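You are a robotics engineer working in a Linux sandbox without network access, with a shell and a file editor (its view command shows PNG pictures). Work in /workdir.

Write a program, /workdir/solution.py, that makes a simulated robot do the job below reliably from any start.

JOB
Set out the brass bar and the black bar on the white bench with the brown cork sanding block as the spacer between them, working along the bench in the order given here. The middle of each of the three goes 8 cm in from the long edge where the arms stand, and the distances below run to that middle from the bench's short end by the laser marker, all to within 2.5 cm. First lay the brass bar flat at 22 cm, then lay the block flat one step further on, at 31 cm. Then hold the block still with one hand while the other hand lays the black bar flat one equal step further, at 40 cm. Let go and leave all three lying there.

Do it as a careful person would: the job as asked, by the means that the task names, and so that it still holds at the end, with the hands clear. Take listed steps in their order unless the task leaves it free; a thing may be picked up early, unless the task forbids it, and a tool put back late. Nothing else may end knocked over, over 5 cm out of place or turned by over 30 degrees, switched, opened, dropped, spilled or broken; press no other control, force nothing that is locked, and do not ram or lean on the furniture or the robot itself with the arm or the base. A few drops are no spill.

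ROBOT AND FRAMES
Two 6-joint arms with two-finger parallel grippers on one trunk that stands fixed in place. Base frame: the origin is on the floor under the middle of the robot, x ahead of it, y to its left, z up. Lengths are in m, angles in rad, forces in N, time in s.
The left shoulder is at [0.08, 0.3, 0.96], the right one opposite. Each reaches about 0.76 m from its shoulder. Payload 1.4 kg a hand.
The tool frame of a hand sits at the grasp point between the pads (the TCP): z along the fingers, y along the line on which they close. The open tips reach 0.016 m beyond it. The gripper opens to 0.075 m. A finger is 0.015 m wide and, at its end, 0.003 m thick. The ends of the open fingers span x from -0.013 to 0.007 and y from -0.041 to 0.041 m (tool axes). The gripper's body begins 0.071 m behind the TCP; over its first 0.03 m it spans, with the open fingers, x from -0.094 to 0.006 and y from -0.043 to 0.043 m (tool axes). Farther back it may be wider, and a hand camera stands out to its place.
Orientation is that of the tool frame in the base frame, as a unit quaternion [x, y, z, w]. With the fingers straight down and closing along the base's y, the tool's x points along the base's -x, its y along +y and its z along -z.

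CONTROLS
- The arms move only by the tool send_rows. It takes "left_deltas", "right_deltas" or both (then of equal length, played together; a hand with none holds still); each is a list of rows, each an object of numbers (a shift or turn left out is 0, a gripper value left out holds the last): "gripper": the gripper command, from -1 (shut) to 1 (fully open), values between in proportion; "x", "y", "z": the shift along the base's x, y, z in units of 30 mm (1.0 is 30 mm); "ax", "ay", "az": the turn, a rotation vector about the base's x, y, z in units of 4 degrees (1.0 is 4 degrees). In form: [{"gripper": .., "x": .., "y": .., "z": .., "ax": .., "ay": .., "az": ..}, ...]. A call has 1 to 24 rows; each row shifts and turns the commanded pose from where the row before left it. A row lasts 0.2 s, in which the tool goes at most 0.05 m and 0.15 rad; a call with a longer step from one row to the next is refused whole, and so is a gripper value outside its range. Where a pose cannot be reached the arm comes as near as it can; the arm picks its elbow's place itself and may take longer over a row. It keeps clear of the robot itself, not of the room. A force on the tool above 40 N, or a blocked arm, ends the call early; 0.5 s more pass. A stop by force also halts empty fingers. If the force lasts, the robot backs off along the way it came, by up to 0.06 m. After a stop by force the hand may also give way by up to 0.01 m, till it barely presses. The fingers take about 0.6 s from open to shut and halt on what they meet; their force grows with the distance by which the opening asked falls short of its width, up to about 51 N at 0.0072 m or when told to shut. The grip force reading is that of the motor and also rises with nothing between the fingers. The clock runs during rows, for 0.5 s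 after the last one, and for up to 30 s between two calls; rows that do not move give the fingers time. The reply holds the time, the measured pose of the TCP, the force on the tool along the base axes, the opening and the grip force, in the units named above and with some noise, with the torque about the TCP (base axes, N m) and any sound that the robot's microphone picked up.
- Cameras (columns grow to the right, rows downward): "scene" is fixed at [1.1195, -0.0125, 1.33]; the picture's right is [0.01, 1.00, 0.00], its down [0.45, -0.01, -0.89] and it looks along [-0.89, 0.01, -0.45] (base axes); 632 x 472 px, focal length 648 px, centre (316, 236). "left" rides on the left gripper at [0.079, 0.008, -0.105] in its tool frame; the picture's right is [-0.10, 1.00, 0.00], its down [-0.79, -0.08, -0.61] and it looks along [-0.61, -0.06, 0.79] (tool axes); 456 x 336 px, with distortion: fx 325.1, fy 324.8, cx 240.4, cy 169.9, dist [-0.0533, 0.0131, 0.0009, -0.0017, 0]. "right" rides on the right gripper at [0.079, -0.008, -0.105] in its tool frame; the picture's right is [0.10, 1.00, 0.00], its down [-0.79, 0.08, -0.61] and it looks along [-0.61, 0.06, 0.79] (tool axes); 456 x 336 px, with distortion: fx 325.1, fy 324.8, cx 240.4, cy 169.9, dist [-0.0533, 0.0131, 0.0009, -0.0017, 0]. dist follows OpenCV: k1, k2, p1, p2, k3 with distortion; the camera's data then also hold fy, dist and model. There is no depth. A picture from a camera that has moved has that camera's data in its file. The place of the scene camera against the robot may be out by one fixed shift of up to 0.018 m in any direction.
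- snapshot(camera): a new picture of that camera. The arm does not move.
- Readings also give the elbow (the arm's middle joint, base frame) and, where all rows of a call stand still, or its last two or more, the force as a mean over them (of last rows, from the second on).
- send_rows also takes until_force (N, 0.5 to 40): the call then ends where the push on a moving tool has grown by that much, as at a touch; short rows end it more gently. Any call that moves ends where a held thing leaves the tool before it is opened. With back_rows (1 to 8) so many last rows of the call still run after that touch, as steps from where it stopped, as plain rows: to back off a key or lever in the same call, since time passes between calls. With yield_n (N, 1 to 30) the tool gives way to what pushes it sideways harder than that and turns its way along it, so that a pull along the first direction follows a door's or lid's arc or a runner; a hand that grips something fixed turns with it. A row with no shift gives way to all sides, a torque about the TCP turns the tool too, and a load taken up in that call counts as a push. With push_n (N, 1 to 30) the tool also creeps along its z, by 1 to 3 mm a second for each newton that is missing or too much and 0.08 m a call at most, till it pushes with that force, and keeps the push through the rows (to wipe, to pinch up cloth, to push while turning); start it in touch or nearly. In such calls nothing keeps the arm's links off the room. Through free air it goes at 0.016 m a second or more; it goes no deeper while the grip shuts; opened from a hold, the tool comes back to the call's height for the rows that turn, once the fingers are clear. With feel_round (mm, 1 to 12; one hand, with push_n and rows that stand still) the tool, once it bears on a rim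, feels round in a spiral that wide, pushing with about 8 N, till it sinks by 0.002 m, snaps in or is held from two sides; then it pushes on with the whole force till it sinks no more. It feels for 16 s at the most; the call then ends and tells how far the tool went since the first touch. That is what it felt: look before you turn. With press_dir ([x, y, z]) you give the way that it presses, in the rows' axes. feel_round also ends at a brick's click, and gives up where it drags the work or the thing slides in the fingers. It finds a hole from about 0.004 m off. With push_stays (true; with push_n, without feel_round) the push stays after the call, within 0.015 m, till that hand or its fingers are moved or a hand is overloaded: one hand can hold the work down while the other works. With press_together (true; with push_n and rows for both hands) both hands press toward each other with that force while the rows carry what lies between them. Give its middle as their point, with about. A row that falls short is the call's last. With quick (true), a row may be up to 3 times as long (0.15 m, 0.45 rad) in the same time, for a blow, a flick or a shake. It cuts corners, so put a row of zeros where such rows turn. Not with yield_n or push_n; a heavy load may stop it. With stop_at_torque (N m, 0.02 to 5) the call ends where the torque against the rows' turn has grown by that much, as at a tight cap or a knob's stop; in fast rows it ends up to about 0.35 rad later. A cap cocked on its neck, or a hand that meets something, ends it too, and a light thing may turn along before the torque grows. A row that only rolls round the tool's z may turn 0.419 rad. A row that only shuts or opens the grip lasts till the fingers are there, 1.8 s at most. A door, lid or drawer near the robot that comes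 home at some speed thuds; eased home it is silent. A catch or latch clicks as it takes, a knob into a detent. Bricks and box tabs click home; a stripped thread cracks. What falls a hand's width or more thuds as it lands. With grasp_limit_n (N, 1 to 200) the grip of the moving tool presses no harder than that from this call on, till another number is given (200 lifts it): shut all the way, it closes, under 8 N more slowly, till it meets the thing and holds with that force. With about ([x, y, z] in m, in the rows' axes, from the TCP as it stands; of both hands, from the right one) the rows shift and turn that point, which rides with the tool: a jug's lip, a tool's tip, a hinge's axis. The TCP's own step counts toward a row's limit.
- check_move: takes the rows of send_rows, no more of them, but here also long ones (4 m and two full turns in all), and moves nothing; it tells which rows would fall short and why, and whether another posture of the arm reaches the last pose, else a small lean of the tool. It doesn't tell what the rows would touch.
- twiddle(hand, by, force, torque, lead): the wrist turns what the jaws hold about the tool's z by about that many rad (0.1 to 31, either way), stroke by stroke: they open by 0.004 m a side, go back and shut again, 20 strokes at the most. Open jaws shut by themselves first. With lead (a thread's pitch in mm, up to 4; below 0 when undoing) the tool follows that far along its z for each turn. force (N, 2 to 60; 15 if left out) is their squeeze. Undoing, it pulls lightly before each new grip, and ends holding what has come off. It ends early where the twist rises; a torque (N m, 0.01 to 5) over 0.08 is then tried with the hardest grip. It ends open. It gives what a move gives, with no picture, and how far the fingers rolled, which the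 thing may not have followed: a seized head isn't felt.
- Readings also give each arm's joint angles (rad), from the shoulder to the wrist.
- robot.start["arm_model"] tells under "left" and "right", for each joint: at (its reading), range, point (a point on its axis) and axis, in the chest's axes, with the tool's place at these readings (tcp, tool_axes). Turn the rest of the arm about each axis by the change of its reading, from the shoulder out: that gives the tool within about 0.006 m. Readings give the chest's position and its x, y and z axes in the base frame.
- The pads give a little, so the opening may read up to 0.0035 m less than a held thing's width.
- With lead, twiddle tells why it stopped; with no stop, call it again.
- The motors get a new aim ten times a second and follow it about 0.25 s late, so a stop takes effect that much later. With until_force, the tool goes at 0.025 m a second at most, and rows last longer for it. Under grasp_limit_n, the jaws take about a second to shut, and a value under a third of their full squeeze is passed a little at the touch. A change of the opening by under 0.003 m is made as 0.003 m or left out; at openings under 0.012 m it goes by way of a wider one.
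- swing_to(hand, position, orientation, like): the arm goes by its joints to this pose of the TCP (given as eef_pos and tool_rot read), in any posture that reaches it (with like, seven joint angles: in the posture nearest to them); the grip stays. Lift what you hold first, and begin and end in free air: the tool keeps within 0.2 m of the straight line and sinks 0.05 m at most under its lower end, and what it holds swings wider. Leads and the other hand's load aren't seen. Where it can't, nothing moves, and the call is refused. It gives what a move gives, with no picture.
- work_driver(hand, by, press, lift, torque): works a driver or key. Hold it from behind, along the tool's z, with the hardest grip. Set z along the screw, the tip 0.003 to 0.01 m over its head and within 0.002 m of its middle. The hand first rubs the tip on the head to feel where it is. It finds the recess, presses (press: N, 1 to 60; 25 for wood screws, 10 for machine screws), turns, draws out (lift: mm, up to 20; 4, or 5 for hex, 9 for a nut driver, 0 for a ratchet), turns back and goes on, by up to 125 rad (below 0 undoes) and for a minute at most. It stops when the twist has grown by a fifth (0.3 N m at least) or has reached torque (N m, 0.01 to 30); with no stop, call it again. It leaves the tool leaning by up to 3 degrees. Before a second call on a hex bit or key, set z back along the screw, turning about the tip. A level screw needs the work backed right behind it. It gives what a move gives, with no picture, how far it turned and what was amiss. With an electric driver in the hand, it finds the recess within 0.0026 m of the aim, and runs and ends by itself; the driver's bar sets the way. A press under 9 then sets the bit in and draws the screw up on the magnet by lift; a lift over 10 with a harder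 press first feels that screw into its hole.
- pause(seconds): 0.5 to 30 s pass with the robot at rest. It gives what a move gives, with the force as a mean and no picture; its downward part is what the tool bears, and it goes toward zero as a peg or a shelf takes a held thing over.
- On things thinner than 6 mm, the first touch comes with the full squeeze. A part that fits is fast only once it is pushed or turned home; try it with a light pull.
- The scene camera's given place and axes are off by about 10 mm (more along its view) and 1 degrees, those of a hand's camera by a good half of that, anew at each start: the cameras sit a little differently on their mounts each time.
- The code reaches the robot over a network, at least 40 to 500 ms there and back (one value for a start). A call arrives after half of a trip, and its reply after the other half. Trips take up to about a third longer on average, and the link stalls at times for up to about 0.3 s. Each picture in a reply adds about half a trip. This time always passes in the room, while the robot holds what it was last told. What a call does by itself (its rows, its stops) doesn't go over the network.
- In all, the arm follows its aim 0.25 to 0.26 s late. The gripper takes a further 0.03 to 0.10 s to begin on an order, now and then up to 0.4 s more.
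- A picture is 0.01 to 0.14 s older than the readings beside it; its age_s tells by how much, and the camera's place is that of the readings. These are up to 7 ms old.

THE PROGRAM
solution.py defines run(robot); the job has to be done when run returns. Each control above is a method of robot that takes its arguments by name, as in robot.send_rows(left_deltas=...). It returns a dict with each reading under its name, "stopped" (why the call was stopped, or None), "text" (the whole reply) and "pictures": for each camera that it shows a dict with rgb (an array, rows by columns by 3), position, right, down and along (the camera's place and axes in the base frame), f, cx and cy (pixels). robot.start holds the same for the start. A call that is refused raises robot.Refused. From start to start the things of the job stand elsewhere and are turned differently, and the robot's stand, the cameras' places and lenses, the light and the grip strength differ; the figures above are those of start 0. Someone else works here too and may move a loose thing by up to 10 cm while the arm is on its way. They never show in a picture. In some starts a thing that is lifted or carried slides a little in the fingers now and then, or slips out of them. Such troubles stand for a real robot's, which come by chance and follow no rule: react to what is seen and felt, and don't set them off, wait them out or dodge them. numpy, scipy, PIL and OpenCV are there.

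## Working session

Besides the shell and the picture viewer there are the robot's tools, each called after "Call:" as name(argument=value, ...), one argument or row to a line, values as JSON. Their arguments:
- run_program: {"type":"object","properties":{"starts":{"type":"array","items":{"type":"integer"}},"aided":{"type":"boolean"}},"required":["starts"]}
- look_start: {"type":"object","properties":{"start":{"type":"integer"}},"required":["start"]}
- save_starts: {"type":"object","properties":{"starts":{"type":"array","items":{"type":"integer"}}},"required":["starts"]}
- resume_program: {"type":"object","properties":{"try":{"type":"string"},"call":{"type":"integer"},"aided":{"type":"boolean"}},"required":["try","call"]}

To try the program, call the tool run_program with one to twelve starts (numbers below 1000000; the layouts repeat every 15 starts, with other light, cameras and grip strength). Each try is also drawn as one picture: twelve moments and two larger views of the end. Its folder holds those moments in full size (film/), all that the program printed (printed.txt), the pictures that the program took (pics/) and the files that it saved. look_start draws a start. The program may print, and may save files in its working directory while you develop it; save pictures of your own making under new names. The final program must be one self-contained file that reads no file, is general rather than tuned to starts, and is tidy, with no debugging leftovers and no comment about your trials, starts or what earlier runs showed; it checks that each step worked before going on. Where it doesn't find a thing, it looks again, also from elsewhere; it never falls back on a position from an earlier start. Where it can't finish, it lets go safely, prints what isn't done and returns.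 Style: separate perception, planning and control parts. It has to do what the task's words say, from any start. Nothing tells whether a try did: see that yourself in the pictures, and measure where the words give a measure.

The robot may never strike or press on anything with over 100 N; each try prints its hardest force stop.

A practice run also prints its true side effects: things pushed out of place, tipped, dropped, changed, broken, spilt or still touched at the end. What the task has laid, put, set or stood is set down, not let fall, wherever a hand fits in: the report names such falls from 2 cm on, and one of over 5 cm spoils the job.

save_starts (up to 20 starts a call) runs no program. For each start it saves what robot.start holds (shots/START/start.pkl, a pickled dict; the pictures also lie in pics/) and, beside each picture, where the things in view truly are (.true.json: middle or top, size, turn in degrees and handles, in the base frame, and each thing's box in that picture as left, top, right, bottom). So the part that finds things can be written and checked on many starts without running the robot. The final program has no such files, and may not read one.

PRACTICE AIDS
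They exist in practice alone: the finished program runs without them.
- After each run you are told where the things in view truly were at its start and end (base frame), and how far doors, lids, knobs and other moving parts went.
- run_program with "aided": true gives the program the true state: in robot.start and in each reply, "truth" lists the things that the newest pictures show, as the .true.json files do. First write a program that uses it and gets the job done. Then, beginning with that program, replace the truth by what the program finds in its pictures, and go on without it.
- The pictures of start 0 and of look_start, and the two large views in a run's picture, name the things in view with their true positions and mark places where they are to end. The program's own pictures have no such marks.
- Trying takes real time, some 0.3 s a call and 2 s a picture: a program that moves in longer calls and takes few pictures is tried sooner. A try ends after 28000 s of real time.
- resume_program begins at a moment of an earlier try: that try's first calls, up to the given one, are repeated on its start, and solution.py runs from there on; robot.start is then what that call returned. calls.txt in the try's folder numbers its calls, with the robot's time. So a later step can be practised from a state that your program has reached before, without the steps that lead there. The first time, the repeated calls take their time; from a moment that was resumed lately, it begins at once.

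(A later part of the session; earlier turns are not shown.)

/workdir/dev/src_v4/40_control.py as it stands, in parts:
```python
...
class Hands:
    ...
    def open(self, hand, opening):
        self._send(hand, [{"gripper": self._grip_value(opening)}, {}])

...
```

View /workdir/runs/021_start407/film.png

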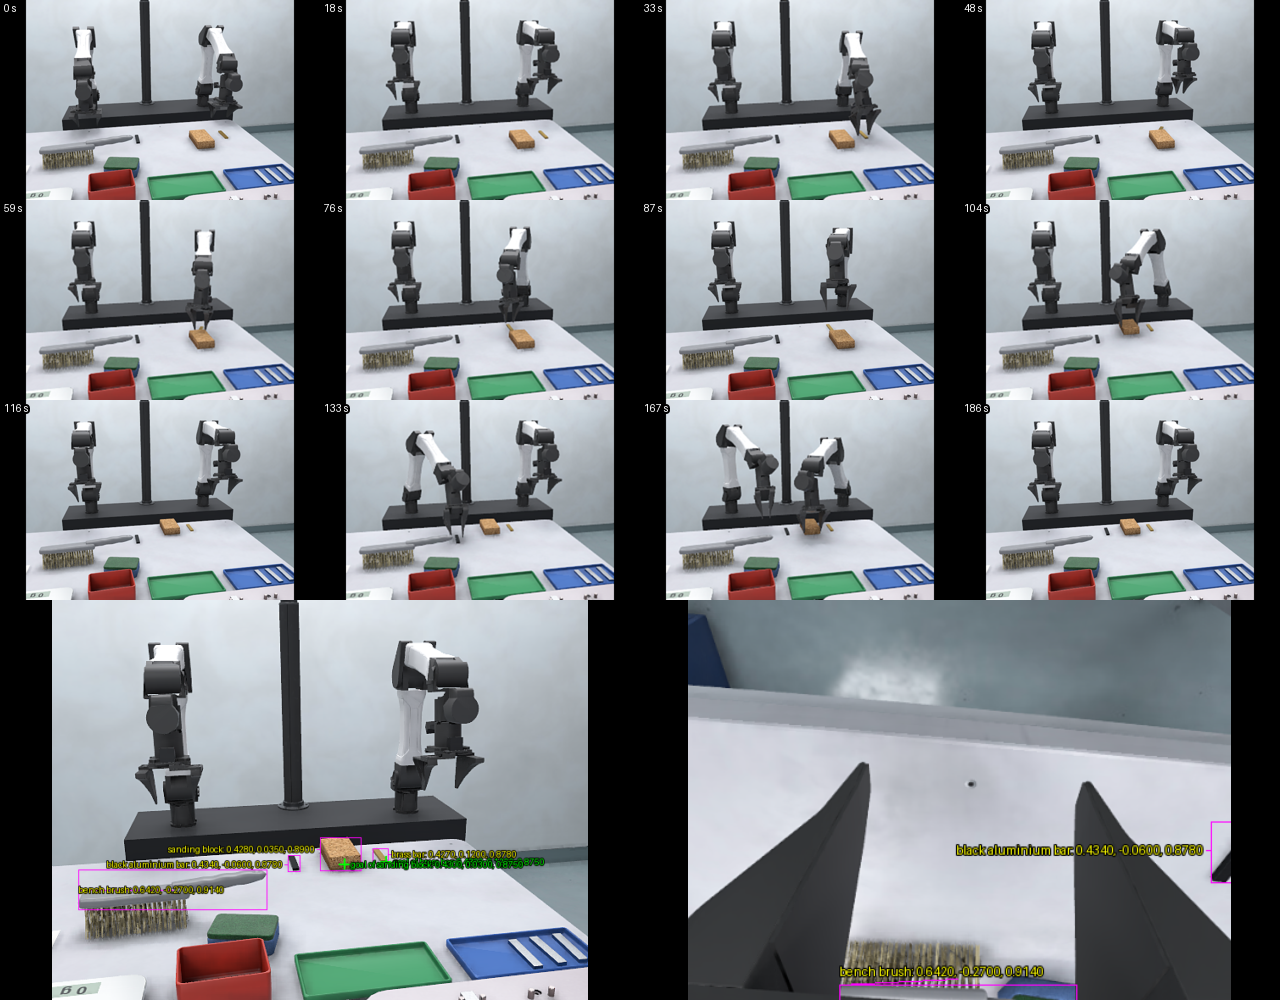

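View /workdir/runs/021_start413/film.png

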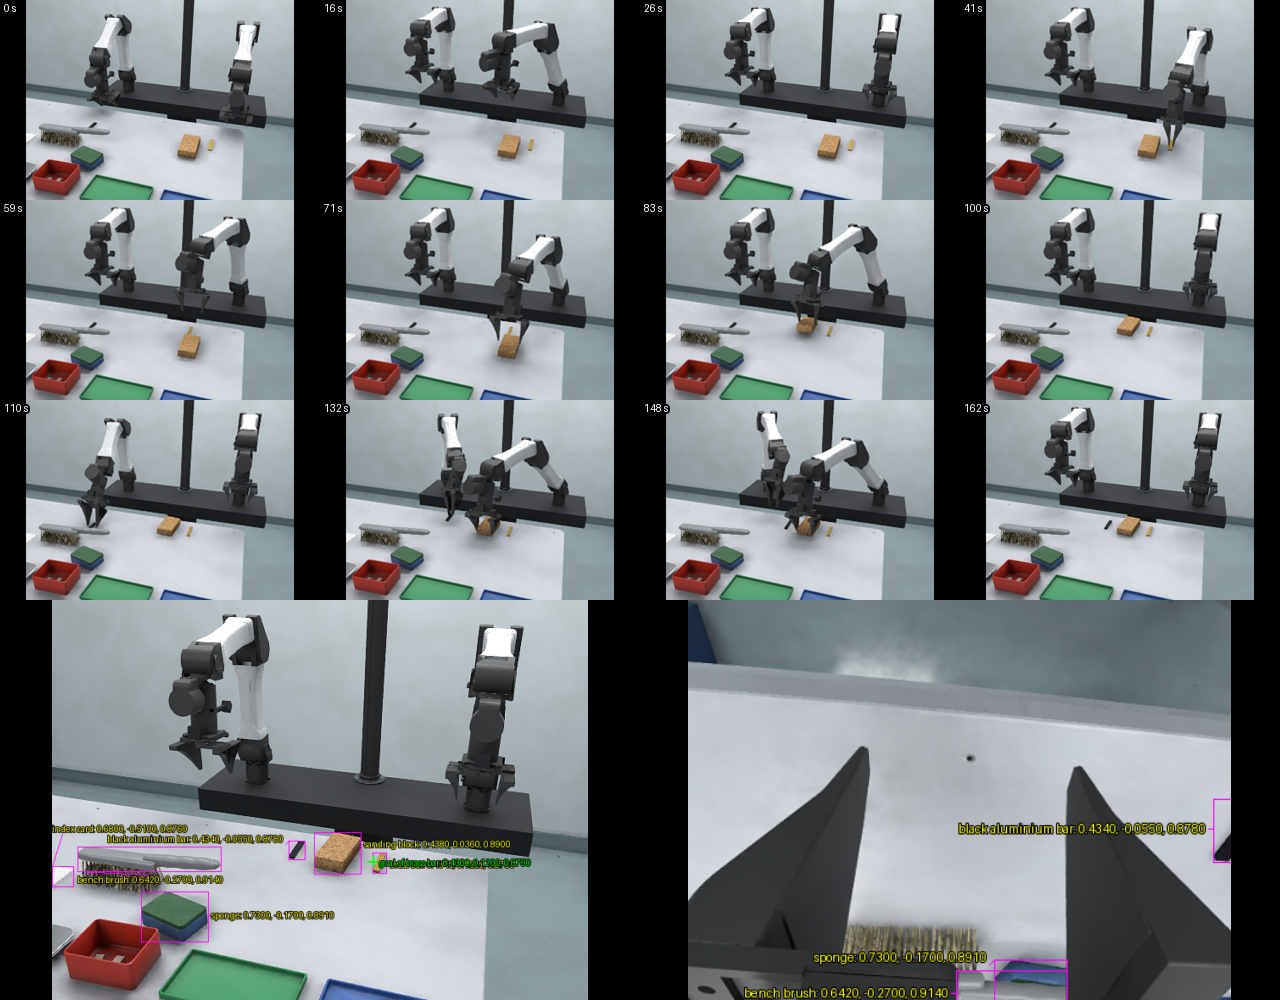

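Call:
run_program(
  starts=[417,418,419,1203,2411,3637,4852,5069,6280,7498,8714,9927],
)

```text
start 417: the program ran to its end; ended at 189 s after 142 calls; force stops 0; side effects: none; picture: runs/022_start417/film.png
truly, at the start (base frame, m): brass bar middle [0.583, 0.273, 0.878], turned -90.0 degrees; sanding block middle [0.633, 0.182, 0.89], turned 0.0 degrees; black aluminium bar middle [0.595, -0.183, 0.878], turned -90.0 degrees; bench brush middle [0.692, -0.22, 0.914], turned -87.0 degrees
truly, at the end (base frame, m): brass bar middle [0.477, 0.17, 0.878], turned -91.0 degrees; white bench top top [0.75, -0.24, 0.875], turned -90.0 degrees; sanding block middle [0.485, 0.08, 0.89], turned 0.0 degrees; black aluminium bar middle [0.488, -0.006, 0.878], turned -89.0 degrees; bench brush middle [0.692, -0.22, 0.914], turned -87.0 degrees
[ 55.5 s] the brass bar lies 22.0 cm from the end and 7.9 cm from the edge
[ 64.5 s] the cork block has been moved from under the hand
[102.4 s] the cork block lies 30.9 cm from the end and 8.4 cm from the edge
[123.9 s] the right hand was stopped (stopped in row 6 (right hand): the held thing left the tool; the commanded pose is now the measured one)
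[161.3 s] holding the block
[185.2 s] the black bar lies 39.5 cm from the end and 8.8 cm from the edge
[188.8 s] done: the brass bar lies 21.8 cm from the end and 7.8 cm from the edge
[188.8 s] done: the cork block lies 31.0 cm from the end and 8.4 cm from the edge
[188.8 s] done: the black bar lies 39.5 cm from the end and 8.8 cm from the edge

start 418: the program ran to its end; ended at 166 s after 140 calls; force stops 0; side effects: none; picture: runs/022_start418/film.png
truly, at the start (base frame, m): brass bar middle [0.414, 0.248, 0.878], turned -90.0 degrees; sanding block middle [0.439, 0.123, 0.89], turned 0.0 degrees; black aluminium bar middle [0.407, -0.142, 0.878], turned -90.0 degrees; bench brush middle [0.592, -0.27, 0.914], turned -87.0 degrees; index card middle [0.63, -0.51, 0.876], turned -88.0 degrees
truly, at the end (base frame, m): brass bar middle [0.383, 0.118, 0.878], turned -90.0 degrees; white bench top top [0.65, -0.29, 0.875], turned -90.0 degrees; sanding block middle [0.377, 0.029, 0.89], turned 0.0 degrees; black aluminium bar middle [0.384, -0.056, 0.878], turned -90.0 degrees; bench brush middle [0.592, -0.27, 0.914], turned -87.0 degrees; index card middle [0.63, -0.51, 0.876], turned -88.0 degrees; sponge middle [0.68, -0.17, 0.891]
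[ 20.3 s] moving the cork block aside
[ 69.8 s] the brass bar lies 22.1 cm from the end and 8.4 cm from the edge
[ 77.5 s] the cork block has been moved from under the hand
[110.8 s] the cork block lies 31.0 cm from the end and 7.7 cm from the edge
[140.8 s] holding the block
[162.8 s] the black bar lies 39.5 cm from the end and 8.6 cm from the edge
[165.8 s] done: the brass bar lies 22.1 cm from the end and 8.3 cm from the edge
[165.8 s] done: the cork block lies 31.0 cm from the end and 7.7 cm from the edge
[165.8 s] done: the black bar lies 39.5 cm from the end and 8.5 cm from the edge

start 419: the program ran to its end; ended at 148 s after 111 calls; force stops 0; side effects: none; picture: runs/022_start419/film.png
truly, at the start (base frame, m): brass bar middle [0.573, 0.214, 0.878], turned -90.0 degrees; white bench top top [0.7, -0.29, 0.875], turned -90.0 degrees; sanding block middle [0.625, 0.114, 0.89], turned 0.0 degrees; black aluminium bar middle [0.591, -0.102, 0.878], turned -90.0 degrees; bench brush middle [0.642, -0.27, 0.914], turned -87.0 degrees; sponge middle [0.73, -0.17, 0.891]
truly, at the end (base frame, m): brass bar middle [0.427, 0.116, 0.878], turned -90.0 degrees; white bench top top [0.7, -0.29, 0.875], turned -90.0 degrees; sanding block middle [0.434, 0.027, 0.89], turned 0.0 degrees; black aluminium bar middle [0.436, -0.063, 0.878], turned -90.0 degrees; bench brush middle [0.642, -0.27, 0.914], turned -87.0 degrees
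[ 52.0 s] the brass bar lies 22.2 cm from the end and 7.8 cm from the edge
[ 87.1 s] the cork block lies 31.0 cm from the end and 8.5 cm from the edge
[123.7 s] holding the block
[144.8 s] the black bar lies 39.8 cm from the end and 8.6 cm from the edge
[147.8 s] done: the brass bar lies 22.1 cm from the end and 7.8 cm from the edge
[147.8 s] done: the cork block lies 31.0 cm from the end and 8.5 cm from the edge
[147.8 s] done: the black bar lies 39.9 cm from the end and 8.6 cm from the edge

start 1203: the program ran to its end; ended at 155 s after 122 calls; force stops 0; side effects: none; picture: runs/022_start1203/film.png
truly, at the start (base frame, m): brass bar middle [0.541, 0.266, 0.878], turned -90.0 degrees; sanding block middle [0.6, 0.189, 0.89], turned 0.0 degrees; black aluminium bar middle [0.561, -0.189, 0.878], turned -90.0 degrees; bench brush middle [0.642, -0.22, 0.914], turned -87.0 degrees
truly, at the end (base frame, m): brass bar middle [0.427, 0.172, 0.878], turned -90.0 degrees; sanding block middle [0.424, 0.087, 0.89], turned 0.0 degrees; black aluminium bar middle [0.43, -0.004, 0.878], turned -89.0 degrees; bench brush middle [0.642, -0.22, 0.914], turned -87.0 degrees
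[ 54.5 s] the brass bar lies 21.9 cm from the end and 7.9 cm from the edge
[ 86.9 s] the cork block lies 30.5 cm from the end and 7.6 cm from the edge
[124.7 s] holding the block
[146.4 s] the black bar lies 39.6 cm from the end and 8.1 cm from the edge
[155.1 s] done: the brass bar lies 21.9 cm from the end and 7.8 cm from the edge
[155.1 s] done: the cork block lies 30.4 cm from the end and 7.5 cm from the edge
[155.1 s] done: the black bar lies 39.6 cm from the end and 8.1 cm from the edge

start 2411: the program ran to its end; ended at 144 s after 119 calls; force stops 0; side effects: none; picture: runs/022_start2411/film.png
truly, at the start (base frame, m): brass bar middle [0.531, 0.296, 0.878], turned -90.0 degrees; sanding block middle [0.589, 0.186, 0.89], turned 0.0 degrees; black aluminium bar middle [0.533, -0.214, 0.878], turned -90.0 degrees; bench brush middle [0.692, -0.22, 0.914], turned -87.0 degrees
truly, at the end (base frame, m): brass bar middle [0.482, 0.171, 0.878], turned -90.0 degrees; white bench top top [0.75, -0.24, 0.875], turned -90.0 degrees; sanding block middle [0.478, 0.082, 0.89], turned 0.0 degrees; black aluminium bar middle [0.484, -0.006, 0.878], turned -90.0 degrees; bench brush middle [0.692, -0.22, 0.914], turned -87.0 degrees
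truly, parts that move: parts scale tare button slides from 0 (shut) to 2 (open) mm: -0 at the start, -0 to -0 on the way, -0 at the end
[ 54.4 s] the brass bar lies 21.9 cm from the end and 8.4 cm from the edge
[ 86.5 s] the cork block lies 30.9 cm from the end and 7.9 cm from the edge
[118.4 s] holding the block
[139.8 s] the black bar lies 39.7 cm from the end and 8.4 cm from the edge
[143.4 s] done: the brass bar lies 21.8 cm from the end and 8.3 cm from the edge
[143.4 s] done: the cork block lies 30.9 cm from the end and 7.8 cm from the edge
[143.4 s] done: the black bar lies 39.7 cm from the end and 8.4 cm from the edge

start 3637: the program ran to its end; ended at 186 s after 151 calls; force stops 0; side effects: none; picture: runs/022_start3637/film.png
truly, at the start (base frame, m): brass bar middle [0.553, 0.237, 0.878], turned -90.0 degrees; sanding block middle [0.576, 0.14, 0.89], turned 0.0 degrees; black aluminium bar middle [0.531, -0.288, 0.878], turned -90.0 degrees; bench brush middle [0.642, -0.27, 0.914], turned -87.0 degrees; sponge middle [0.73, -0.17, 0.891]
truly, at the end (base frame, m): brass bar middle [0.43, 0.118, 0.878], turned -91.0 degrees; sanding block middle [0.431, 0.029, 0.89], turned -2.0 degrees; black aluminium bar middle [0.436, -0.062, 0.878], turned -90.0 degrees; bench brush middle [0.642, -0.27, 0.914], turned -87.0 degrees
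[ 39.5 s] the left hand was stopped (stopped in row 6 (left hand): the held thing left the tool; the commanded pose is now the measured one)
[ 74.4 s] the brass bar lies 22.1 cm from the end and 8.1 cm from the edge
[ 97.2 s] the left hand was stopped (stopped in row 10 (left hand): the held thing left the tool; the commanded pose is now the measured one)
[129.1 s] the cork block lies 30.8 cm from the end and 8.0 cm from the edge
[162.4 s] holding the block
[183.1 s] the black bar lies 39.8 cm from the end and 8.6 cm from the edge
[186.3 s] done: the brass bar lies 22.0 cm from the end and 8.1 cm from the edge
[186.3 s] done: the cork block lies 30.9 cm from the end and 8.1 cm from the edge
[186.3 s] done: the black bar lies 40.0 cm from the end and 8.6 cm from the edge

start 4852: the program ran to its end; ended at 159 s after 120 calls; force stops 0; side effects: none; picture: runs/022_start4852/film.png
truly, at the start (base frame, m): brass bar middle [0.553, 0.237, 0.878], turned -90.0 degrees; white bench top top [0.7, -0.29, 0.875], turned -90.0 degrees; sanding block middle [0.576, 0.14, 0.89], turned 0.0 degrees; black aluminium bar middle [0.531, -0.288, 0.878], turned -90.0 degrees; bench brush middle [0.642, -0.27, 0.914], turned -87.0 degrees; index card middle [0.68, -0.51, 0.876], turned -88.0 degrees; sponge middle [0.73, -0.17, 0.891]
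truly, at the end (base frame, m): brass bar middle [0.431, 0.11, 0.878], turned -90.0 degrees; white bench top top [0.7, -0.29, 0.875], turned -90.0 degrees; sanding block middle [0.429, 0.028, 0.89], turned -1.0 degrees; black aluminium bar middle [0.438, -0.062, 0.878], turned -89.0 degrees; bench brush middle [0.642, -0.27, 0.914], turned -87.0 degrees
truly, parts that move: parts scale tare button slides from 0 (shut) to 2 (open) mm: -0 at the start, -0 to -0 on the way, -0 at the end
[ 59.2 s] the brass bar lies 22.8 cm from the end and 8.2 cm from the edge
[ 95.8 s] the cork block lies 30.9 cm from the end and 8.0 cm from the edge
[132.1 s] holding the block
[155.9 s] the black bar lies 39.9 cm from the end and 8.8 cm from the edge
[159.0 s] done: the brass bar lies 22.9 cm from the end and 8.2 cm from the edge
[159.0 s] done: the cork block lies 31.1 cm from the end and 7.9 cm from the edge
[159.0 s] done: the black bar lies 40.0 cm from the end and 8.8 cm from the edge

start 5069: the program ran to its end; ended at 154 s after 121 calls; force stops 0; side effects: none; picture: runs/022_start5069/film.png
truly, at the start (base frame, m): brass bar middle [0.573, 0.214, 0.878], turned -90.0 degrees; sanding block middle [0.625, 0.114, 0.89], turned 0.0 degrees; black aluminium bar middle [0.591, -0.102, 0.878], turned -90.0 degrees; bench brush middle [0.642, -0.27, 0.914], turned -87.0 degrees; sponge middle [0.73, -0.17, 0.891]
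truly, at the end (base frame, m): brass bar middle [0.428, 0.112, 0.878], turned -89.0 degrees; white bench top top [0.7, -0.29, 0.875], turned -90.0 degrees; sanding block middle [0.43, 0.028, 0.89], turned 0.0 degrees; black aluminium bar middle [0.438, -0.06, 0.878], turned -90.0 degrees; bench brush middle [0.642, -0.27, 0.914], turned -87.0 degrees
truly, parts that move: parts scale tare button slides from 0 (shut) to 2 (open) mm: -0 at the start, -0 to -0 on the way, -0 at the end
[ 52.7 s] the brass bar lies 22.5 cm from the end and 8.0 cm from the edge
[ 86.8 s] the cork block lies 31.1 cm from the end and 8.3 cm from the edge
[ 93.9 s] looking for the black bar
[128.8 s] holding the block
[150.3 s] the black bar lies 39.8 cm from the end and 8.9 cm from the edge
[153.4 s] done: the brass bar lies 22.6 cm from the end and 7.9 cm from the edge
[153.4 s] done: the cork block lies 31.1 cm from the end and 8.2 cm from the edge
[153.4 s] done: the black bar lies 39.8 cm from the end and 8.8 cm from the edge

start 6280: the program ran to its end; ended at 184 s after 133 calls; force stops 0; side effects: none; picture: runs/022_start6280/film.png
truly, at the start (base frame, m): brass bar middle [0.516, 0.292, 0.878], turned -90.0 degrees; sanding block middle [0.594, 0.184, 0.89], turned 0.0 degrees; black aluminium bar middle [0.541, -0.186, 0.878], turned -90.0 degrees; bench brush middle [0.642, -0.22, 0.914], turned -87.0 degrees
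truly, at the end (base frame, m): brass bar middle [0.433, 0.167, 0.878], turned -90.0 degrees; sanding block middle [0.428, 0.08, 0.89], turned 1.0 degrees; black aluminium bar middle [0.435, 0.0, 0.878], turned -89.0 degrees; bench brush middle [0.642, -0.22, 0.914], turned -87.0 degrees; index card middle [0.68, -0.46, 0.876], turned -88.0 degrees
[ 33.1 s] the brass bar doesn't show under the hand
[ 68.7 s] the brass bar lies 22.2 cm from the end and 8.4 cm from the edge
[104.4 s] the cork block lies 31.1 cm from the end and 7.9 cm from the edge
[147.9 s] holding the block
[171.9 s] the black bar lies 39.0 cm from the end and 8.5 cm from the edge
[183.8 s] done: the brass bar lies 22.3 cm from the end and 8.3 cm from the edge
[183.8 s] done: the cork block lies 31.1 cm from the end and 7.8 cm from the edge
[183.8 s] done: the black bar lies 39.0 cm from the end and 8.6 cm from the edge

start 7498: the program ran to its end; ended at 155 s after 132 calls; force stops 0; side effects: none; picture: runs/022_start7498/film.png
truly, at the start (base frame, m): brass bar middle [0.414, 0.248, 0.878], turned -90.0 degrees; white bench top top [0.65, -0.29, 0.875], turned -90.0 degrees; sanding block middle [0.439, 0.123, 0.89], turned 0.0 degrees; black aluminium bar middle [0.407, -0.142, 0.878], turned -90.0 degrees; bench brush middle [0.592, -0.27, 0.914], turned -87.0 degrees; index card middle [0.63, -0.51, 0.876], turned -88.0 degrees
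truly, at the end (base frame, m): brass bar middle [0.382, 0.119, 0.878], turned -90.0 degrees; white bench top top [0.65, -0.29, 0.875], turned -90.0 degrees; sanding block middle [0.379, 0.033, 0.89], turned 1.0 degrees; black aluminium bar middle [0.383, -0.054, 0.878], turned -90.0 degrees; bench brush middle [0.592, -0.27, 0.914], turned -87.0 degrees; sponge middle [0.68, -0.17, 0.891]
[ 20.7 s] moving the cork block aside
[ 70.8 s] the brass bar lies 22.0 cm from the end and 8.3 cm from the edge
[101.5 s] the cork block lies 30.7 cm from the end and 7.9 cm from the edge
[130.9 s] holding the block
[151.8 s] the black bar lies 39.4 cm from the end and 8.5 cm from the edge
[154.8 s] done: the brass bar lies 22.0 cm from the end and 8.3 cm from the edge
[154.8 s] done: the cork block lies 30.6 cm from the end and 8.0 cm from the edge
[154.8 s] done: the black bar lies 39.3 cm from the end and 8.4 cm from the edge

start 8714: the program ran to its end; ended at 156 s after 122 calls; force stops 0; side effects: none; picture: runs/022_start8714/film.png
truly, at the start (base frame, m): brass bar middle [0.573, 0.214, 0.878], turned -90.0 degrees; white bench top top [0.7, -0.29, 0.875], turned -90.0 degrees; sanding block middle [0.625, 0.114, 0.89], turned 0.0 degrees; black aluminium bar middle [0.591, -0.102, 0.878], turned -90.0 degrees; bench brush middle [0.642, -0.27, 0.914], turned -87.0 degrees; index card middle [0.68, -0.51, 0.876], turned -88.0 degrees; sponge middle [0.73, -0.17, 0.891]
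truly, at the end (base frame, m): brass bar middle [0.426, 0.115, 0.878], turned -90.0 degrees; white bench top top [0.7, -0.29, 0.875], turned -90.0 degrees; sanding block middle [0.43, 0.024, 0.89], turned 0.0 degrees; black aluminium bar middle [0.433, -0.064, 0.878], turned -90.0 degrees; bench brush middle [0.642, -0.27, 0.914], turned -87.0 degrees
truly, parts that move: parts scale tare button slides from 0 (shut) to 2 (open) mm: -0 at the start, -0 to -0 on the way, -0 at the end
[ 29.3 s] the brass bar doesn't show under the hand
[ 62.2 s] the brass bar lies 22.2 cm from the end and 7.7 cm from the edge
[ 97.6 s] the cork block lies 31.6 cm from the end and 8.2 cm from the edge
[131.5 s] holding the block
[153.0 s] the black bar lies 40.2 cm from the end and 8.4 cm from the edge
[156.2 s] done: the brass bar lies 22.2 cm from the end and 7.7 cm from the edge
[156.2 s] done: the cork block lies 31.6 cm from the end and 8.2 cm from the edge
[156.2 s] done: the black bar lies 40.3 cm from the end and 8.4 cm from the edge

start 9927: the program ran to its end; ended at 158 s after 115 calls; force stops 0; side effects: none; picture: runs/022_start9927/film.png
truly, at the start (base frame, m): brass bar middle [0.583, 0.273, 0.878], turned -90.0 degrees; sanding block middle [0.633, 0.182, 0.89], turned 0.0 degrees; black aluminium bar middle [0.595, -0.183, 0.878], turned -90.0 degrees; bench brush middle [0.692, -0.22, 0.914], turned -87.0 degrees
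truly, at the end (base frame, m): brass bar middle [0.478, 0.169, 0.878], turned -90.0 degrees; white bench top top [0.75, -0.24, 0.875], turned -90.0 degrees; sanding block middle [0.48, 0.081, 0.89], turned 0.0 degrees; black aluminium bar middle [0.485, -0.008, 0.878], turned -90.0 degrees; bench brush middle [0.692, -0.22, 0.914], turned -87.0 degrees
truly, parts that move: parts scale tare button slides from 0 (shut) to 2 (open) mm: -0 at the start, -0 to -0 on the way, -0 at the end
[ 59.4 s] the brass bar lies 21.9 cm from the end and 7.9 cm from the edge
[ 93.8 s] the cork block lies 30.7 cm from the end and 7.8 cm from the edge
[130.0 s] holding the block
[153.9 s] the black bar lies 39.6 cm from the end and 8.4 cm from the edge
[157.7 s] done: the brass bar lies 21.9 cm from the end and 7.8 cm from the edge
[157.7 s] done: the cork block lies 30.8 cm from the end and 7.9 cm from the edge
[157.7 s] done: the black bar lies 39.6 cm from the end and 8.4 cm from the edge
```

```bash
cd /workdir; for r in 021_start409 022_start6280 022_start8714 022_start5069; do echo $r; ls runs/$r/pics | grep png | tr '\n' ' ' | cut -c1-500; echo; done; sed -n 18,32p runs/022_start6280/calls.txt | cut -c1-150
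```

```text
021_start409
000_left.png 000_right.png 000_scene.png 006_left.png 008_left.png 010_left.png 013_left.png 015_left.png 019_right.png 021_right.png 023_scene.png 025_left.png 026_scene.png 028_left.png 032_scene.png 034_left.png 035_scene.png 037_left.png 061_left.png 063_scene.png 065_left.png 066_scene.png 068_left.png 093_left.png 096_scene.png 098_right.png 099_scene.png 101_right.png 116_left.png 119_left.png 143_right.png 146_scene.png 

022_start6280
000_left.png 000_right.png 000_scene.png 006_left.png 008_left.png 011_left.png 013_left.png 016_left.png 019_right.png 022_right.png 024_scene.png 026_left.png 027_scene.png 029_left.png 033_scene.png 035_left.png 036_scene.png 038_left.png 062_left.png 065_scene.png 067_left.png 068_scene.png 070_left.png 092_left.png 095_scene.png 097_left.png 099_left.png 103_right.png 104_scene.png 106_right.png 120_left.png 122_left.png 148_right.png 150_scene.png 152_left.png 154_left.png 

022_start8714
000_left.png 000_right.png 000_scene.png 006_left.png 008_left.png 011_left.png 013_left.png 016_left.png 019_right.png 022_right.png 024_scene.png 026_left.png 027_scene.png 029_left.png 033_scene.png 035_left.png 036_scene.png 038_left.png 062_left.png 065_scene.png 067_left.png 068_scene.png 070_left.png 093_left.png 095_scene.png 097_right.png 098_scene.png 100_right.png 113_left.png 115_left.png 141_right.png 143_scene.png 

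022_start5069
000_left.png 000_right.png 000_scene.png 006_left.png 008_left.png 010_left.png 013_left.png 015_left.png 019_right.png 021_right.png 024_scene.png 026_left.png 027_scene.png 029_left.png 053_left.png 056_scene.png 058_left.png 059_scene.png 061_left.png 084_left.png 087_scene.png 089_right.png 092_scene.png 094_right.png 095_scene.png 097_right.png 111_left.png 113_left.png 140_right.png 143_scene.png 

18 24.4 s snapshot
19 27.6 s send_rows
20 27.8 s snapshot
21 30.5 s send_rows
22 30.7 s snapshot
23 31.2 s snapshot
24 33.1 s send_rows
25 33.4 s snapshot
26 34.9 s send_rows
27 37.2 s send_rows
28 37.4 s snapshot
29 39.8 s send_rows
30 40.0 s snapshot
31 40.5 s snapshot
32 42.5 s send_rows
```

Call:
run_program(
  starts=[10500,21601,32702,43804,54905,66006,77108,88209,99313,110413,121511,132601],
)

```text
start 10500: the program ran to its end; ended at 263 s after 175 calls; force stops 0; side effects: none; picture: runs/023_start10500/film.png
truly, at the start (base frame, m): brass bar middle [0.509, 0.174, 0.878], turned -90.0 degrees; sanding block middle [0.577, 0.1, 0.89], turned 0.0 degrees; black aluminium bar middle [0.542, -0.143, 0.878], turned -90.0 degrees; bench brush middle [0.642, -0.32, 0.914], turned -87.0 degrees
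truly, at the end (base frame, m): brass bar middle [0.43, 0.067, 0.878], turned -90.0 degrees; white bench top top [0.7, -0.34, 0.875], turned -90.0 degrees; sanding block middle [0.429, -0.01, 0.89], turned -1.0 degrees; black aluminium bar middle [0.437, -0.107, 0.878], turned -90.0 degrees; bench brush middle [0.642, -0.32, 0.914], turned -87.0 degrees
[ 65.7 s] the brass bar lies 22.2 cm from the end and 8.1 cm from the edge
[104.2 s] the cork block lies 30.8 cm from the end and 7.9 cm from the edge
[138.1 s] the cork block doesn't show under the hand
[159.7 s] the cork block has been moved to 39.9 cm from the end and 11.5 cm from the edge
[195.4 s] the cork block lies 30.8 cm from the end and 7.8 cm from the edge
[233.5 s] holding the block
[258.7 s] the black bar lies 40.3 cm from the end and 8.8 cm from the edge
[262.1 s] done: the brass bar lies 22.3 cm from the end and 8.0 cm from the edge
[262.1 s] done: the cork block lies 30.1 cm from the end and 7.9 cm from the edge
[262.1 s] done: the black bar lies 40.1 cm from the end and 8.8 cm from the edge

start 21601: the program ran to its end; ended at 212 s after 127 calls; force stops 0; side effects: none; picture: runs/023_start21601/film.png
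truly, at the start (base frame, m): brass bar middle [0.562, 0.239, 0.878], turned -90.0 degrees; white bench top top [0.7, -0.29, 0.875], turned -90.0 degrees; sanding block middle [0.578, 0.126, 0.89], turned 0.0 degrees; black aluminium bar middle [0.531, -0.077, 0.878], turned -90.0 degrees; bench brush middle [0.642, -0.27, 0.914], turned -87.0 degrees; index card middle [0.68, -0.51, 0.876], turned -88.0 degrees; sponge middle [0.73, -0.17, 0.891]
truly, at the end (base frame, m): brass bar middle [0.43, 0.118, 0.878], turned -90.0 degrees; white bench top top [0.7, -0.29, 0.875], turned -90.0 degrees; sanding block middle [0.427, 0.031, 0.89], turned 1.0 degrees; black aluminium bar middle [0.435, -0.06, 0.878], turned -90.0 degrees; bench brush middle [0.642, -0.27, 0.914], turned -87.0 degrees
[ 39.9 s] the brass bar doesn't show under the hand
[ 84.4 s] the brass bar lies 22.2 cm from the end and 8.2 cm from the edge
[129.0 s] the cork block lies 30.9 cm from the end and 7.8 cm from the edge
[179.3 s] holding the block
[206.8 s] the black bar lies 40.0 cm from the end and 8.5 cm from the edge
[210.9 s] done: the brass bar lies 22.1 cm from the end and 8.0 cm from the edge
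[210.9 s] done: the cork block lies 30.9 cm from the end and 7.7 cm from the edge
[210.9 s] done: the black bar lies 40.0 cm from the end and 8.5 cm from the edge

start 32702: the program ran to its end; ended at 172 s after 116 calls; force stops 0; side effects: none; picture: runs/023_start32702/film.png
truly, at the start (base frame, m): brass bar middle [0.525, 0.226, 0.878], turned -90.0 degrees; sanding block middle [0.573, 0.122, 0.89], turned 0.0 degrees; black aluminium bar middle [0.504, -0.105, 0.878], turned -90.0 degrees; bench brush middle [0.642, -0.27, 0.914], turned -87.0 degrees
truly, at the end (base frame, m): brass bar middle [0.43, 0.12, 0.878], turned -90.0 degrees; white bench top top [0.7, -0.29, 0.875], turned -90.0 degrees; sanding block middle [0.428, 0.031, 0.89], turned 0.0 degrees; black aluminium bar middle [0.436, -0.059, 0.878], turned -89.0 degrees; bench brush middle [0.642, -0.27, 0.914], turned -87.0 degrees
[ 63.3 s] the brass bar lies 22.0 cm from the end and 8.2 cm from the edge
[102.4 s] the cork block lies 30.6 cm from the end and 7.7 cm from the edge
[142.7 s] holding the block
[167.7 s] the black bar lies 39.5 cm from the end and 8.5 cm from the edge
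[171.1 s] done: the brass bar lies 21.8 cm from the end and 8.1 cm from the edge
[171.1 s] done: the cork block lies 30.5 cm from the end and 7.8 cm from the edge
[171.1 s] done: the black bar lies 39.7 cm from the end and 8.5 cm from the edge

start 43804: the program ran to its end; ended at 160 s after 114 calls; force stops 0; side effects: none; picture: runs/023_start43804/film.png
truly, at the start (base frame, m): brass bar middle [0.536, 0.267, 0.878], turned -90.0 degrees; sanding block middle [0.573, 0.167, 0.89], turned 0.0 degrees; black aluminium bar middle [0.523, -0.063, 0.878], turned -90.0 degrees; bench brush middle [0.642, -0.22, 0.914], turned -87.0 degrees
truly, at the end (base frame, m): brass bar middle [0.429, 0.168, 0.878], turned -91.0 degrees; sanding block middle [0.427, 0.081, 0.89], turned 0.0 degrees; black aluminium bar middle [0.433, -0.008, 0.878], turned -90.0 degrees; bench brush middle [0.642, -0.22, 0.914], turned -87.0 degrees; index card middle [0.68, -0.46, 0.876], turned -88.0 degrees
[ 60.7 s] the brass bar lies 22.0 cm from the end and 8.1 cm from the edge
[ 93.7 s] the cork block lies 30.8 cm from the end and 7.7 cm from the edge
[131.3 s] holding the block
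[155.2 s] the black bar lies 39.7 cm from the end and 8.4 cm from the edge
[159.1 s] done: the brass bar lies 22.0 cm from the end and 7.9 cm from the edge
[159.1 s] done: the cork block lies 30.8 cm from the end and 7.8 cm from the edge
[159.1 s] done: the black bar lies 39.7 cm from the end and 8.4 cm from the edge

start 54905: the program ran to its end; ended at 181 s after 123 calls; force stops 0; side effects: none; picture: runs/023_start54905/film.png
truly, at the start (base frame, m): brass bar middle [0.557, 0.241, 0.878], turned -90.0 degrees; sanding block middle [0.631, 0.126, 0.89], turned 0.0 degrees; black aluminium bar middle [0.557, -0.145, 0.878], turned -90.0 degrees; bench brush middle [0.692, -0.27, 0.914], turned -87.0 degrees
truly, at the end (base frame, m): brass bar middle [0.478, 0.119, 0.878], turned -90.0 degrees; white bench top top [0.75, -0.29, 0.875], turned -90.0 degrees; sanding block middle [0.48, 0.029, 0.89], turned 1.0 degrees; black aluminium bar middle [0.484, -0.059, 0.878], turned -90.0 degrees; bench brush middle [0.692, -0.27, 0.914], turned -87.0 degrees
[ 34.2 s] the brass bar doesn't show under the hand
[ 71.5 s] the brass bar lies 22.0 cm from the end and 7.9 cm from the edge
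[110.3 s] the cork block lies 31.1 cm from the end and 8.0 cm from the edge
[149.9 s] holding the block
[176.3 s] the black bar lies 39.9 cm from the end and 8.5 cm from the edge
[180.0 s] done: the brass bar lies 22.0 cm from the end and 7.8 cm from the edge
[180.0 s] done: the cork block lies 31.1 cm from the end and 8.0 cm from the edge
[180.0 s] done: the black bar lies 39.9 cm from the end and 8.4 cm from the edge

start 66006: the program ran to its end; ended at 159 s after 120 calls; force stops 0; side effects: none; picture: runs/023_start66006/film.png
truly, at the start (base frame, m): brass bar middle [0.532, 0.225, 0.878], turned -90.0 degrees; white bench top top [0.65, -0.29, 0.875], turned -90.0 degrees; sanding block middle [0.557, 0.117, 0.89], turned 0.0 degrees; black aluminium bar middle [0.514, -0.213, 0.878], turned -90.0 degrees; bench brush middle [0.592, -0.27, 0.914], turned -87.0 degrees; index card middle [0.63, -0.51, 0.876], turned -88.0 degrees
truly, at the end (base frame, m): brass bar middle [0.378, 0.116, 0.878], turned -89.0 degrees; white bench top top [0.65, -0.29, 0.875], turned -90.0 degrees; sanding block middle [0.377, 0.033, 0.89], turned 0.0 degrees; black aluminium bar middle [0.382, -0.056, 0.878], turned -89.0 degrees; bench brush middle [0.592, -0.27, 0.914], turned -87.0 degrees; sponge middle [0.68, -0.17, 0.891]
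[ 53.5 s] the brass bar lies 22.2 cm from the end and 7.9 cm from the edge
[ 87.8 s] the cork block lies 30.8 cm from the end and 7.7 cm from the edge
[127.2 s] holding the block
[149.8 s] the black bar lies 39.6 cm from the end and 8.3 cm from the edge
[158.7 s] done: the brass bar lies 22.3 cm from the end and 7.9 cm from the edge
[158.7 s] done: the cork block lies 30.8 cm from the end and 7.7 cm from the edge
[158.7 s] done: the black bar lies 39.6 cm from the end and 8.2 cm from the edge

start 77108: the program ran to its end; ended at 165 s after 120 calls; force stops 0; side effects: none; picture: runs/023_start77108/film.png
truly, at the start (base frame, m): brass bar middle [0.506, 0.217, 0.878], turned -90.0 degrees; sanding block middle [0.555, 0.144, 0.89], turned 0.0 degrees; black aluminium bar middle [0.522, -0.274, 0.878], turned -90.0 degrees; bench brush middle [0.642, -0.27, 0.914], turned -87.0 degrees; sponge middle [0.73, -0.17, 0.891]
truly, at the end (base frame, m): brass bar middle [0.434, 0.118, 0.878], turned -90.0 degrees; white bench top top [0.7, -0.29, 0.875], turned -90.0 degrees; sanding block middle [0.427, 0.031, 0.89], turned 0.0 degrees; black aluminium bar middle [0.432, -0.06, 0.878], turned -89.0 degrees; bench brush middle [0.642, -0.27, 0.914], turned -87.0 degrees
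[ 57.9 s] the brass bar lies 22.1 cm from the end and 8.6 cm from the edge
[ 66.8 s] the cork block has been moved from under the hand
[100.0 s] the cork block lies 30.8 cm from the end and 7.7 cm from the edge
[137.0 s] holding the block
[160.9 s] the black bar lies 39.8 cm from the end and 8.3 cm from the edge
[164.3 s] done: the brass bar lies 22.0 cm from the end and 8.5 cm from the edge
[164.3 s] done: the cork block lies 30.9 cm from the end and 7.8 cm from the edge
[164.3 s] done: the black bar lies 39.8 cm from the end and 8.2 cm from the edge

start 88209: the program ran to its end; ended at 150 s after 118 calls; force stops 0; side effects: none; picture: runs/023_start88209/film.png
truly, at the start (base frame, m): brass bar middle [0.524, 0.22, 0.878], turned -90.0 degrees; sanding block middle [0.552, 0.137, 0.89], turned 0.0 degrees; black aluminium bar middle [0.508, -0.111, 0.878], turned -90.0 degrees; bench brush middle [0.592, -0.27, 0.914], turned -87.0 degrees; index card middle [0.63, -0.51, 0.876], turned -88.0 degrees
truly, at the end (base frame, m): brass bar middle [0.381, 0.114, 0.878], turned -90.0 degrees; white bench top top [0.65, -0.29, 0.875], turned -90.0 degrees; sanding block middle [0.377, 0.031, 0.89], turned 1.0 degrees; black aluminium bar middle [0.385, -0.056, 0.878], turned -89.0 degrees; bench brush middle [0.592, -0.27, 0.914], turned -87.0 degrees; sponge middle [0.68, -0.17, 0.891]
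truly, parts that move: parts scale tare button slides from 0 (shut) to 2 (open) mm: -0 at the start, -0 to -0 on the way, -0 at the end
[ 54.4 s] the brass bar lies 22.4 cm from the end and 8.2 cm from the edge
[ 87.0 s] the cork block lies 31.2 cm from the end and 7.9 cm from the edge
[124.6 s] holding the block
[146.5 s] the black bar lies 39.8 cm from the end and 8.7 cm from the edge
[149.8 s] done: the brass bar lies 22.6 cm from the end and 8.1 cm from the edge
[149.8 s] done: the cork block lies 31.2 cm from the end and 7.9 cm from the edge
[149.8 s] done: the black bar lies 39.8 cm from the end and 8.6 cm from the edge

start 99313: the program ran to its end; ended at 167 s after 129 calls; force stops 0; side effects: none; picture: runs/023_start99313/film.png
truly, at the start (base frame, m): brass bar middle [0.414, 0.248, 0.878], turned -90.0 degrees; sanding block middle [0.439, 0.123, 0.89], turned 0.0 degrees; black aluminium bar middle [0.407, -0.142, 0.878], turned -90.0 degrees; bench brush middle [0.592, -0.27, 0.914], turned -87.0 degrees; index card middle [0.63, -0.51, 0.876], turned -88.0 degrees
truly, at the end (base frame, m): brass bar middle [0.382, 0.121, 0.878], turned -90.0 degrees; white bench top top [0.65, -0.29, 0.875], turned -90.0 degrees; sanding block middle [0.379, 0.038, 0.89], turned 2.0 degrees; black aluminium bar middle [0.385, -0.056, 0.878], turned -90.0 degrees; bench brush middle [0.592, -0.27, 0.914], turned -87.0 degrees; sponge middle [0.68, -0.17, 0.891]
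[ 22.8 s] moving the cork block aside
[ 76.8 s] the brass bar lies 21.8 cm from the end and 8.3 cm from the edge
[106.5 s] the cork block lies 30.7 cm from the end and 8.0 cm from the edge
[141.4 s] holding the block
[163.5 s] the black bar lies 39.9 cm from the end and 8.6 cm from the edge
[166.6 s] done: the brass bar lies 21.8 cm from the end and 8.2 cm from the edge
[166.6 s] done: the cork block lies 30.1 cm from the end and 8.0 cm from the edge
[166.6 s] done: the black bar lies 39.8 cm from the end and 8.5 cm from the edge

start 110413: the program ran to its end; ended at 190 s after 136 calls; force stops 0; side effects: none; picture: runs/023_start110413/film.png
truly, at the start (base frame, m): brass bar middle [0.414, 0.248, 0.878], turned -90.0 degrees; sanding block middle [0.439, 0.123, 0.89], turned 0.0 degrees; black aluminium bar middle [0.407, -0.142, 0.878], turned -90.0 degrees; bench brush middle [0.592, -0.27, 0.914], turned -87.0 degrees; index card middle [0.63, -0.51, 0.876], turned -88.0 degrees
truly, at the end (base frame, m): brass bar middle [0.382, 0.123, 0.878], turned -91.0 degrees; white bench top top [0.65, -0.29, 0.875], turned -90.0 degrees; sanding block middle [0.378, 0.035, 0.89], turned 0.0 degrees; black aluminium bar middle [0.384, -0.049, 0.878], turned -89.0 degrees; bench brush middle [0.592, -0.27, 0.914], turned -87.0 degrees; sponge middle [0.68, -0.17, 0.891]
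[ 23.5 s] moving the cork block aside
[ 83.9 s] the brass bar lies 21.9 cm from the end and 8.3 cm from the edge
[116.5 s] the cork block lies 30.8 cm from the end and 7.9 cm from the edge
[156.7 s] holding the block
[180.8 s] the black bar lies 39.2 cm from the end and 8.5 cm from the edge
[190.1 s] done: the brass bar lies 21.8 cm from the end and 8.2 cm from the edge
[190.1 s] done: the cork block lies 30.7 cm from the end and 7.9 cm from the edge
[190.1 s] done: the black bar lies 39.2 cm from the end and 8.5 cm from the edge

start 121511: the program ran to its end; ended at 188 s after 118 calls; force stops 0; side effects: none; picture: runs/023_start121511/film.png
truly, at the start (base frame, m): brass bar middle [0.531, 0.296, 0.878], turned -90.0 degrees; sanding block middle [0.589, 0.186, 0.89], turned 0.0 degrees; black aluminium bar middle [0.533, -0.214, 0.878], turned -90.0 degrees; bench brush middle [0.692, -0.22, 0.914], turned -87.0 degrees
truly, at the end (base frame, m): brass bar middle [0.483, 0.166, 0.878], turned -90.0 degrees; white bench top top [0.75, -0.24, 0.875], turned -90.0 degrees; sanding block middle [0.479, 0.079, 0.89], turned 0.0 degrees; black aluminium bar middle [0.484, -0.006, 0.878], turned -91.0 degrees; bench brush middle [0.692, -0.22, 0.914], turned -87.0 degrees
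truly, parts that move: parts scale tare button slides from 0 (shut) to 2 (open) mm: -0 at the start, -0 to -0 on the way, -0 at the end
[ 70.7 s] the brass bar lies 22.3 cm from the end and 8.5 cm from the edge
[113.9 s] the cork block lies 30.9 cm from the end and 8.0 cm from the edge
[156.0 s] holding the block
[182.7 s] the black bar lies 39.3 cm from the end and 8.4 cm from the edge
[187.0 s] done: the brass bar lies 22.2 cm from the end and 8.4 cm from the edge
[187.0 s] done: the cork block lies 30.9 cm from the end and 7.9 cm from the edge
[187.0 s] done: the black bar lies 39.4 cm from the end and 8.4 cm from the edge

start 132601: the program ran to its end; ended at 178 s after 115 calls; force stops 0; side effects: none; picture: runs/023_start132601/film.png
truly, at the start (base frame, m): brass bar middle [0.562, 0.239, 0.878], turned -90.0 degrees; sanding block middle [0.578, 0.126, 0.89], turned 0.0 degrees; black aluminium bar middle [0.531, -0.077, 0.878], turned -90.0 degrees; bench brush middle [0.642, -0.27, 0.914], turned -87.0 degrees; index card middle [0.68, -0.51, 0.876], turned -88.0 degrees; sponge middle [0.73, -0.17, 0.891]
truly, at the end (base frame, m): brass bar middle [0.427, 0.12, 0.878], turned -90.0 degrees; sanding block middle [0.429, 0.031, 0.89], turned -1.0 degrees; black aluminium bar middle [0.436, -0.054, 0.878], turned -90.0 degrees; bench brush middle [0.642, -0.27, 0.914], turned -87.0 degrees; index card middle [0.68, -0.51, 0.876], turned -88.0 degrees
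[ 64.2 s] the brass bar lies 21.9 cm from the end and 7.8 cm from the edge
[100.3 s] the cork block lies 30.9 cm from the end and 7.9 cm from the edge
[141.9 s] holding the block
[167.0 s] the black bar lies 39.4 cm from the end and 8.7 cm from the edge
[178.0 s] done: the brass bar lies 22.0 cm from the end and 7.7 cm from the edge
[178.0 s] done: the cork block lies 30.9 cm from the end and 7.9 cm from the edge
[178.0 s] done: the black bar lies 39.4 cm from the end and 8.6 cm from the edge
```

```bash
cd /workdir; export OMP_NUM_THREADS=1 OPENBLAS_NUM_THREADS=1; cat dev/moves.py; cat > dev/t21.py <<'EOF'
# block's true movement during the hold
import sys,pickle,re,numpy as np
for run in sys.argv[1:]:
    L=pickle.load(open(f'runs/{run}/log.pkl','rb'))
    tr={}
    hold=None;last=0
    for l in open(f'runs/{run}/trace.txt'):
        m=re.match(r'(\d+) (?:[\d.]+ )?(\S+)',l)
        if m: tr[int(m.group(1))]=m.group(2);last=int(m.group(1))
        if 'holding the block' in l: hold=last
    if hold is None: continue
    prev=None;out=[]
    for i in range(hold-10,len(L)):
        T=[t for t in L[i][2].get('truth',[]) if t['name']=='sanding block']
        if not T: continue
        p=np.r_[np.array(T[0]['centre'])*1000,T[0]['yaw']]
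        if prev is not None and np.abs(p-prev).max()>=1.5:
            h='L' if 'left_deltas' in L[i][1] else 'R' if 'right_deltas' in L[i][1] else '-'
            out.append(f"{i-hold:+d}{h}:{'/'.join(tr[i].split('/')[-2:])}{(p-prev).round().astype(int).tolist()}")
        prev=p
    print(run,' '.join(out))
EOF
python3 dev/t21.py $(ls runs | grep -E '^0(15|18|19|20)_')
```

```text
import sys,pickle,numpy as np
TN={'brass bar':'brass','sanding block':'block','black aluminium bar':'black'}
for run in sys.argv[1:]:
    L=pickle.load(open(f'runs/{run}/log.pkl','rb'));last={};print('==',run)
    for i,(n,k,o) in enumerate(L):
        for t in o.get('truth',[]):
            if t['name'] in TN:
                c=np.r_[np.array(t['centre'])*1000,t['yaw']]
                if t['name'] in last and np.abs(c-last[t['name']]).max()>2.5:
                    h='left' if 'left_deltas' in k else 'right'
                    print(i,n[:4],TN[t['name']],last[t['name']].round(),'->',c.round(),h[0],o.get(h+'_gripper_width'),np.round(np.array(o.get(h+'_eef_pos',0))*1000),(o.get('stopped') or '')[:80],'HEARD' if 'heard' in o.get('text','') else '')
                    last[t['name']]=c
                last.setdefault(t['name'],c)
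015_start100 +11L:release/open[0, 6, 0, 0]
015_start101 -2L:take/shut[-1, 2, 0, 2] +12L:move_level/move[-3, 3, 0, 0]
015_start102 -2L:take/shut[-1, 2, 0, 1]
015_start103 
015_start104 
015_start105 
015_start106 
015_start107 
015_start108 
015_start109 
015_start22 
015_start28 
018_start300 
018_start301 
018_start302 +13L:move_level/move[-1, 2, 0, 0]
018_start303 
018_start304 
018_start305 
018_start306 
018_start307 
018_start308 
018_start309 +10L:ease/_push[2, 0, 1, 0]
018_start312 
019_start315 
019_start316 
019_start317 
019_start318 
019_start320 
019_start321 
019_start322 +10L:ease/_push[-2, 1, 0, 0]
019_start323 
019_start324 
019_start329 +10L:ease/_push[2, -1, 0, 0]
020_start330 +11L:move_level/move[-1, 2, 0, 1]
020_start331 
020_start332 
020_start333 
020_start334 
020_start335 +10L:ease/_push[-1, 1, 3, 0] +11L:release/open[1, 0, -3, 0]
020_start336 
020_start337 
020_start338 
020_start339 
020_start341 +10L:ease/_push[0, 0, 2, 0] +11L:release/open[0, 0, -3, 0]
020_start344 
```

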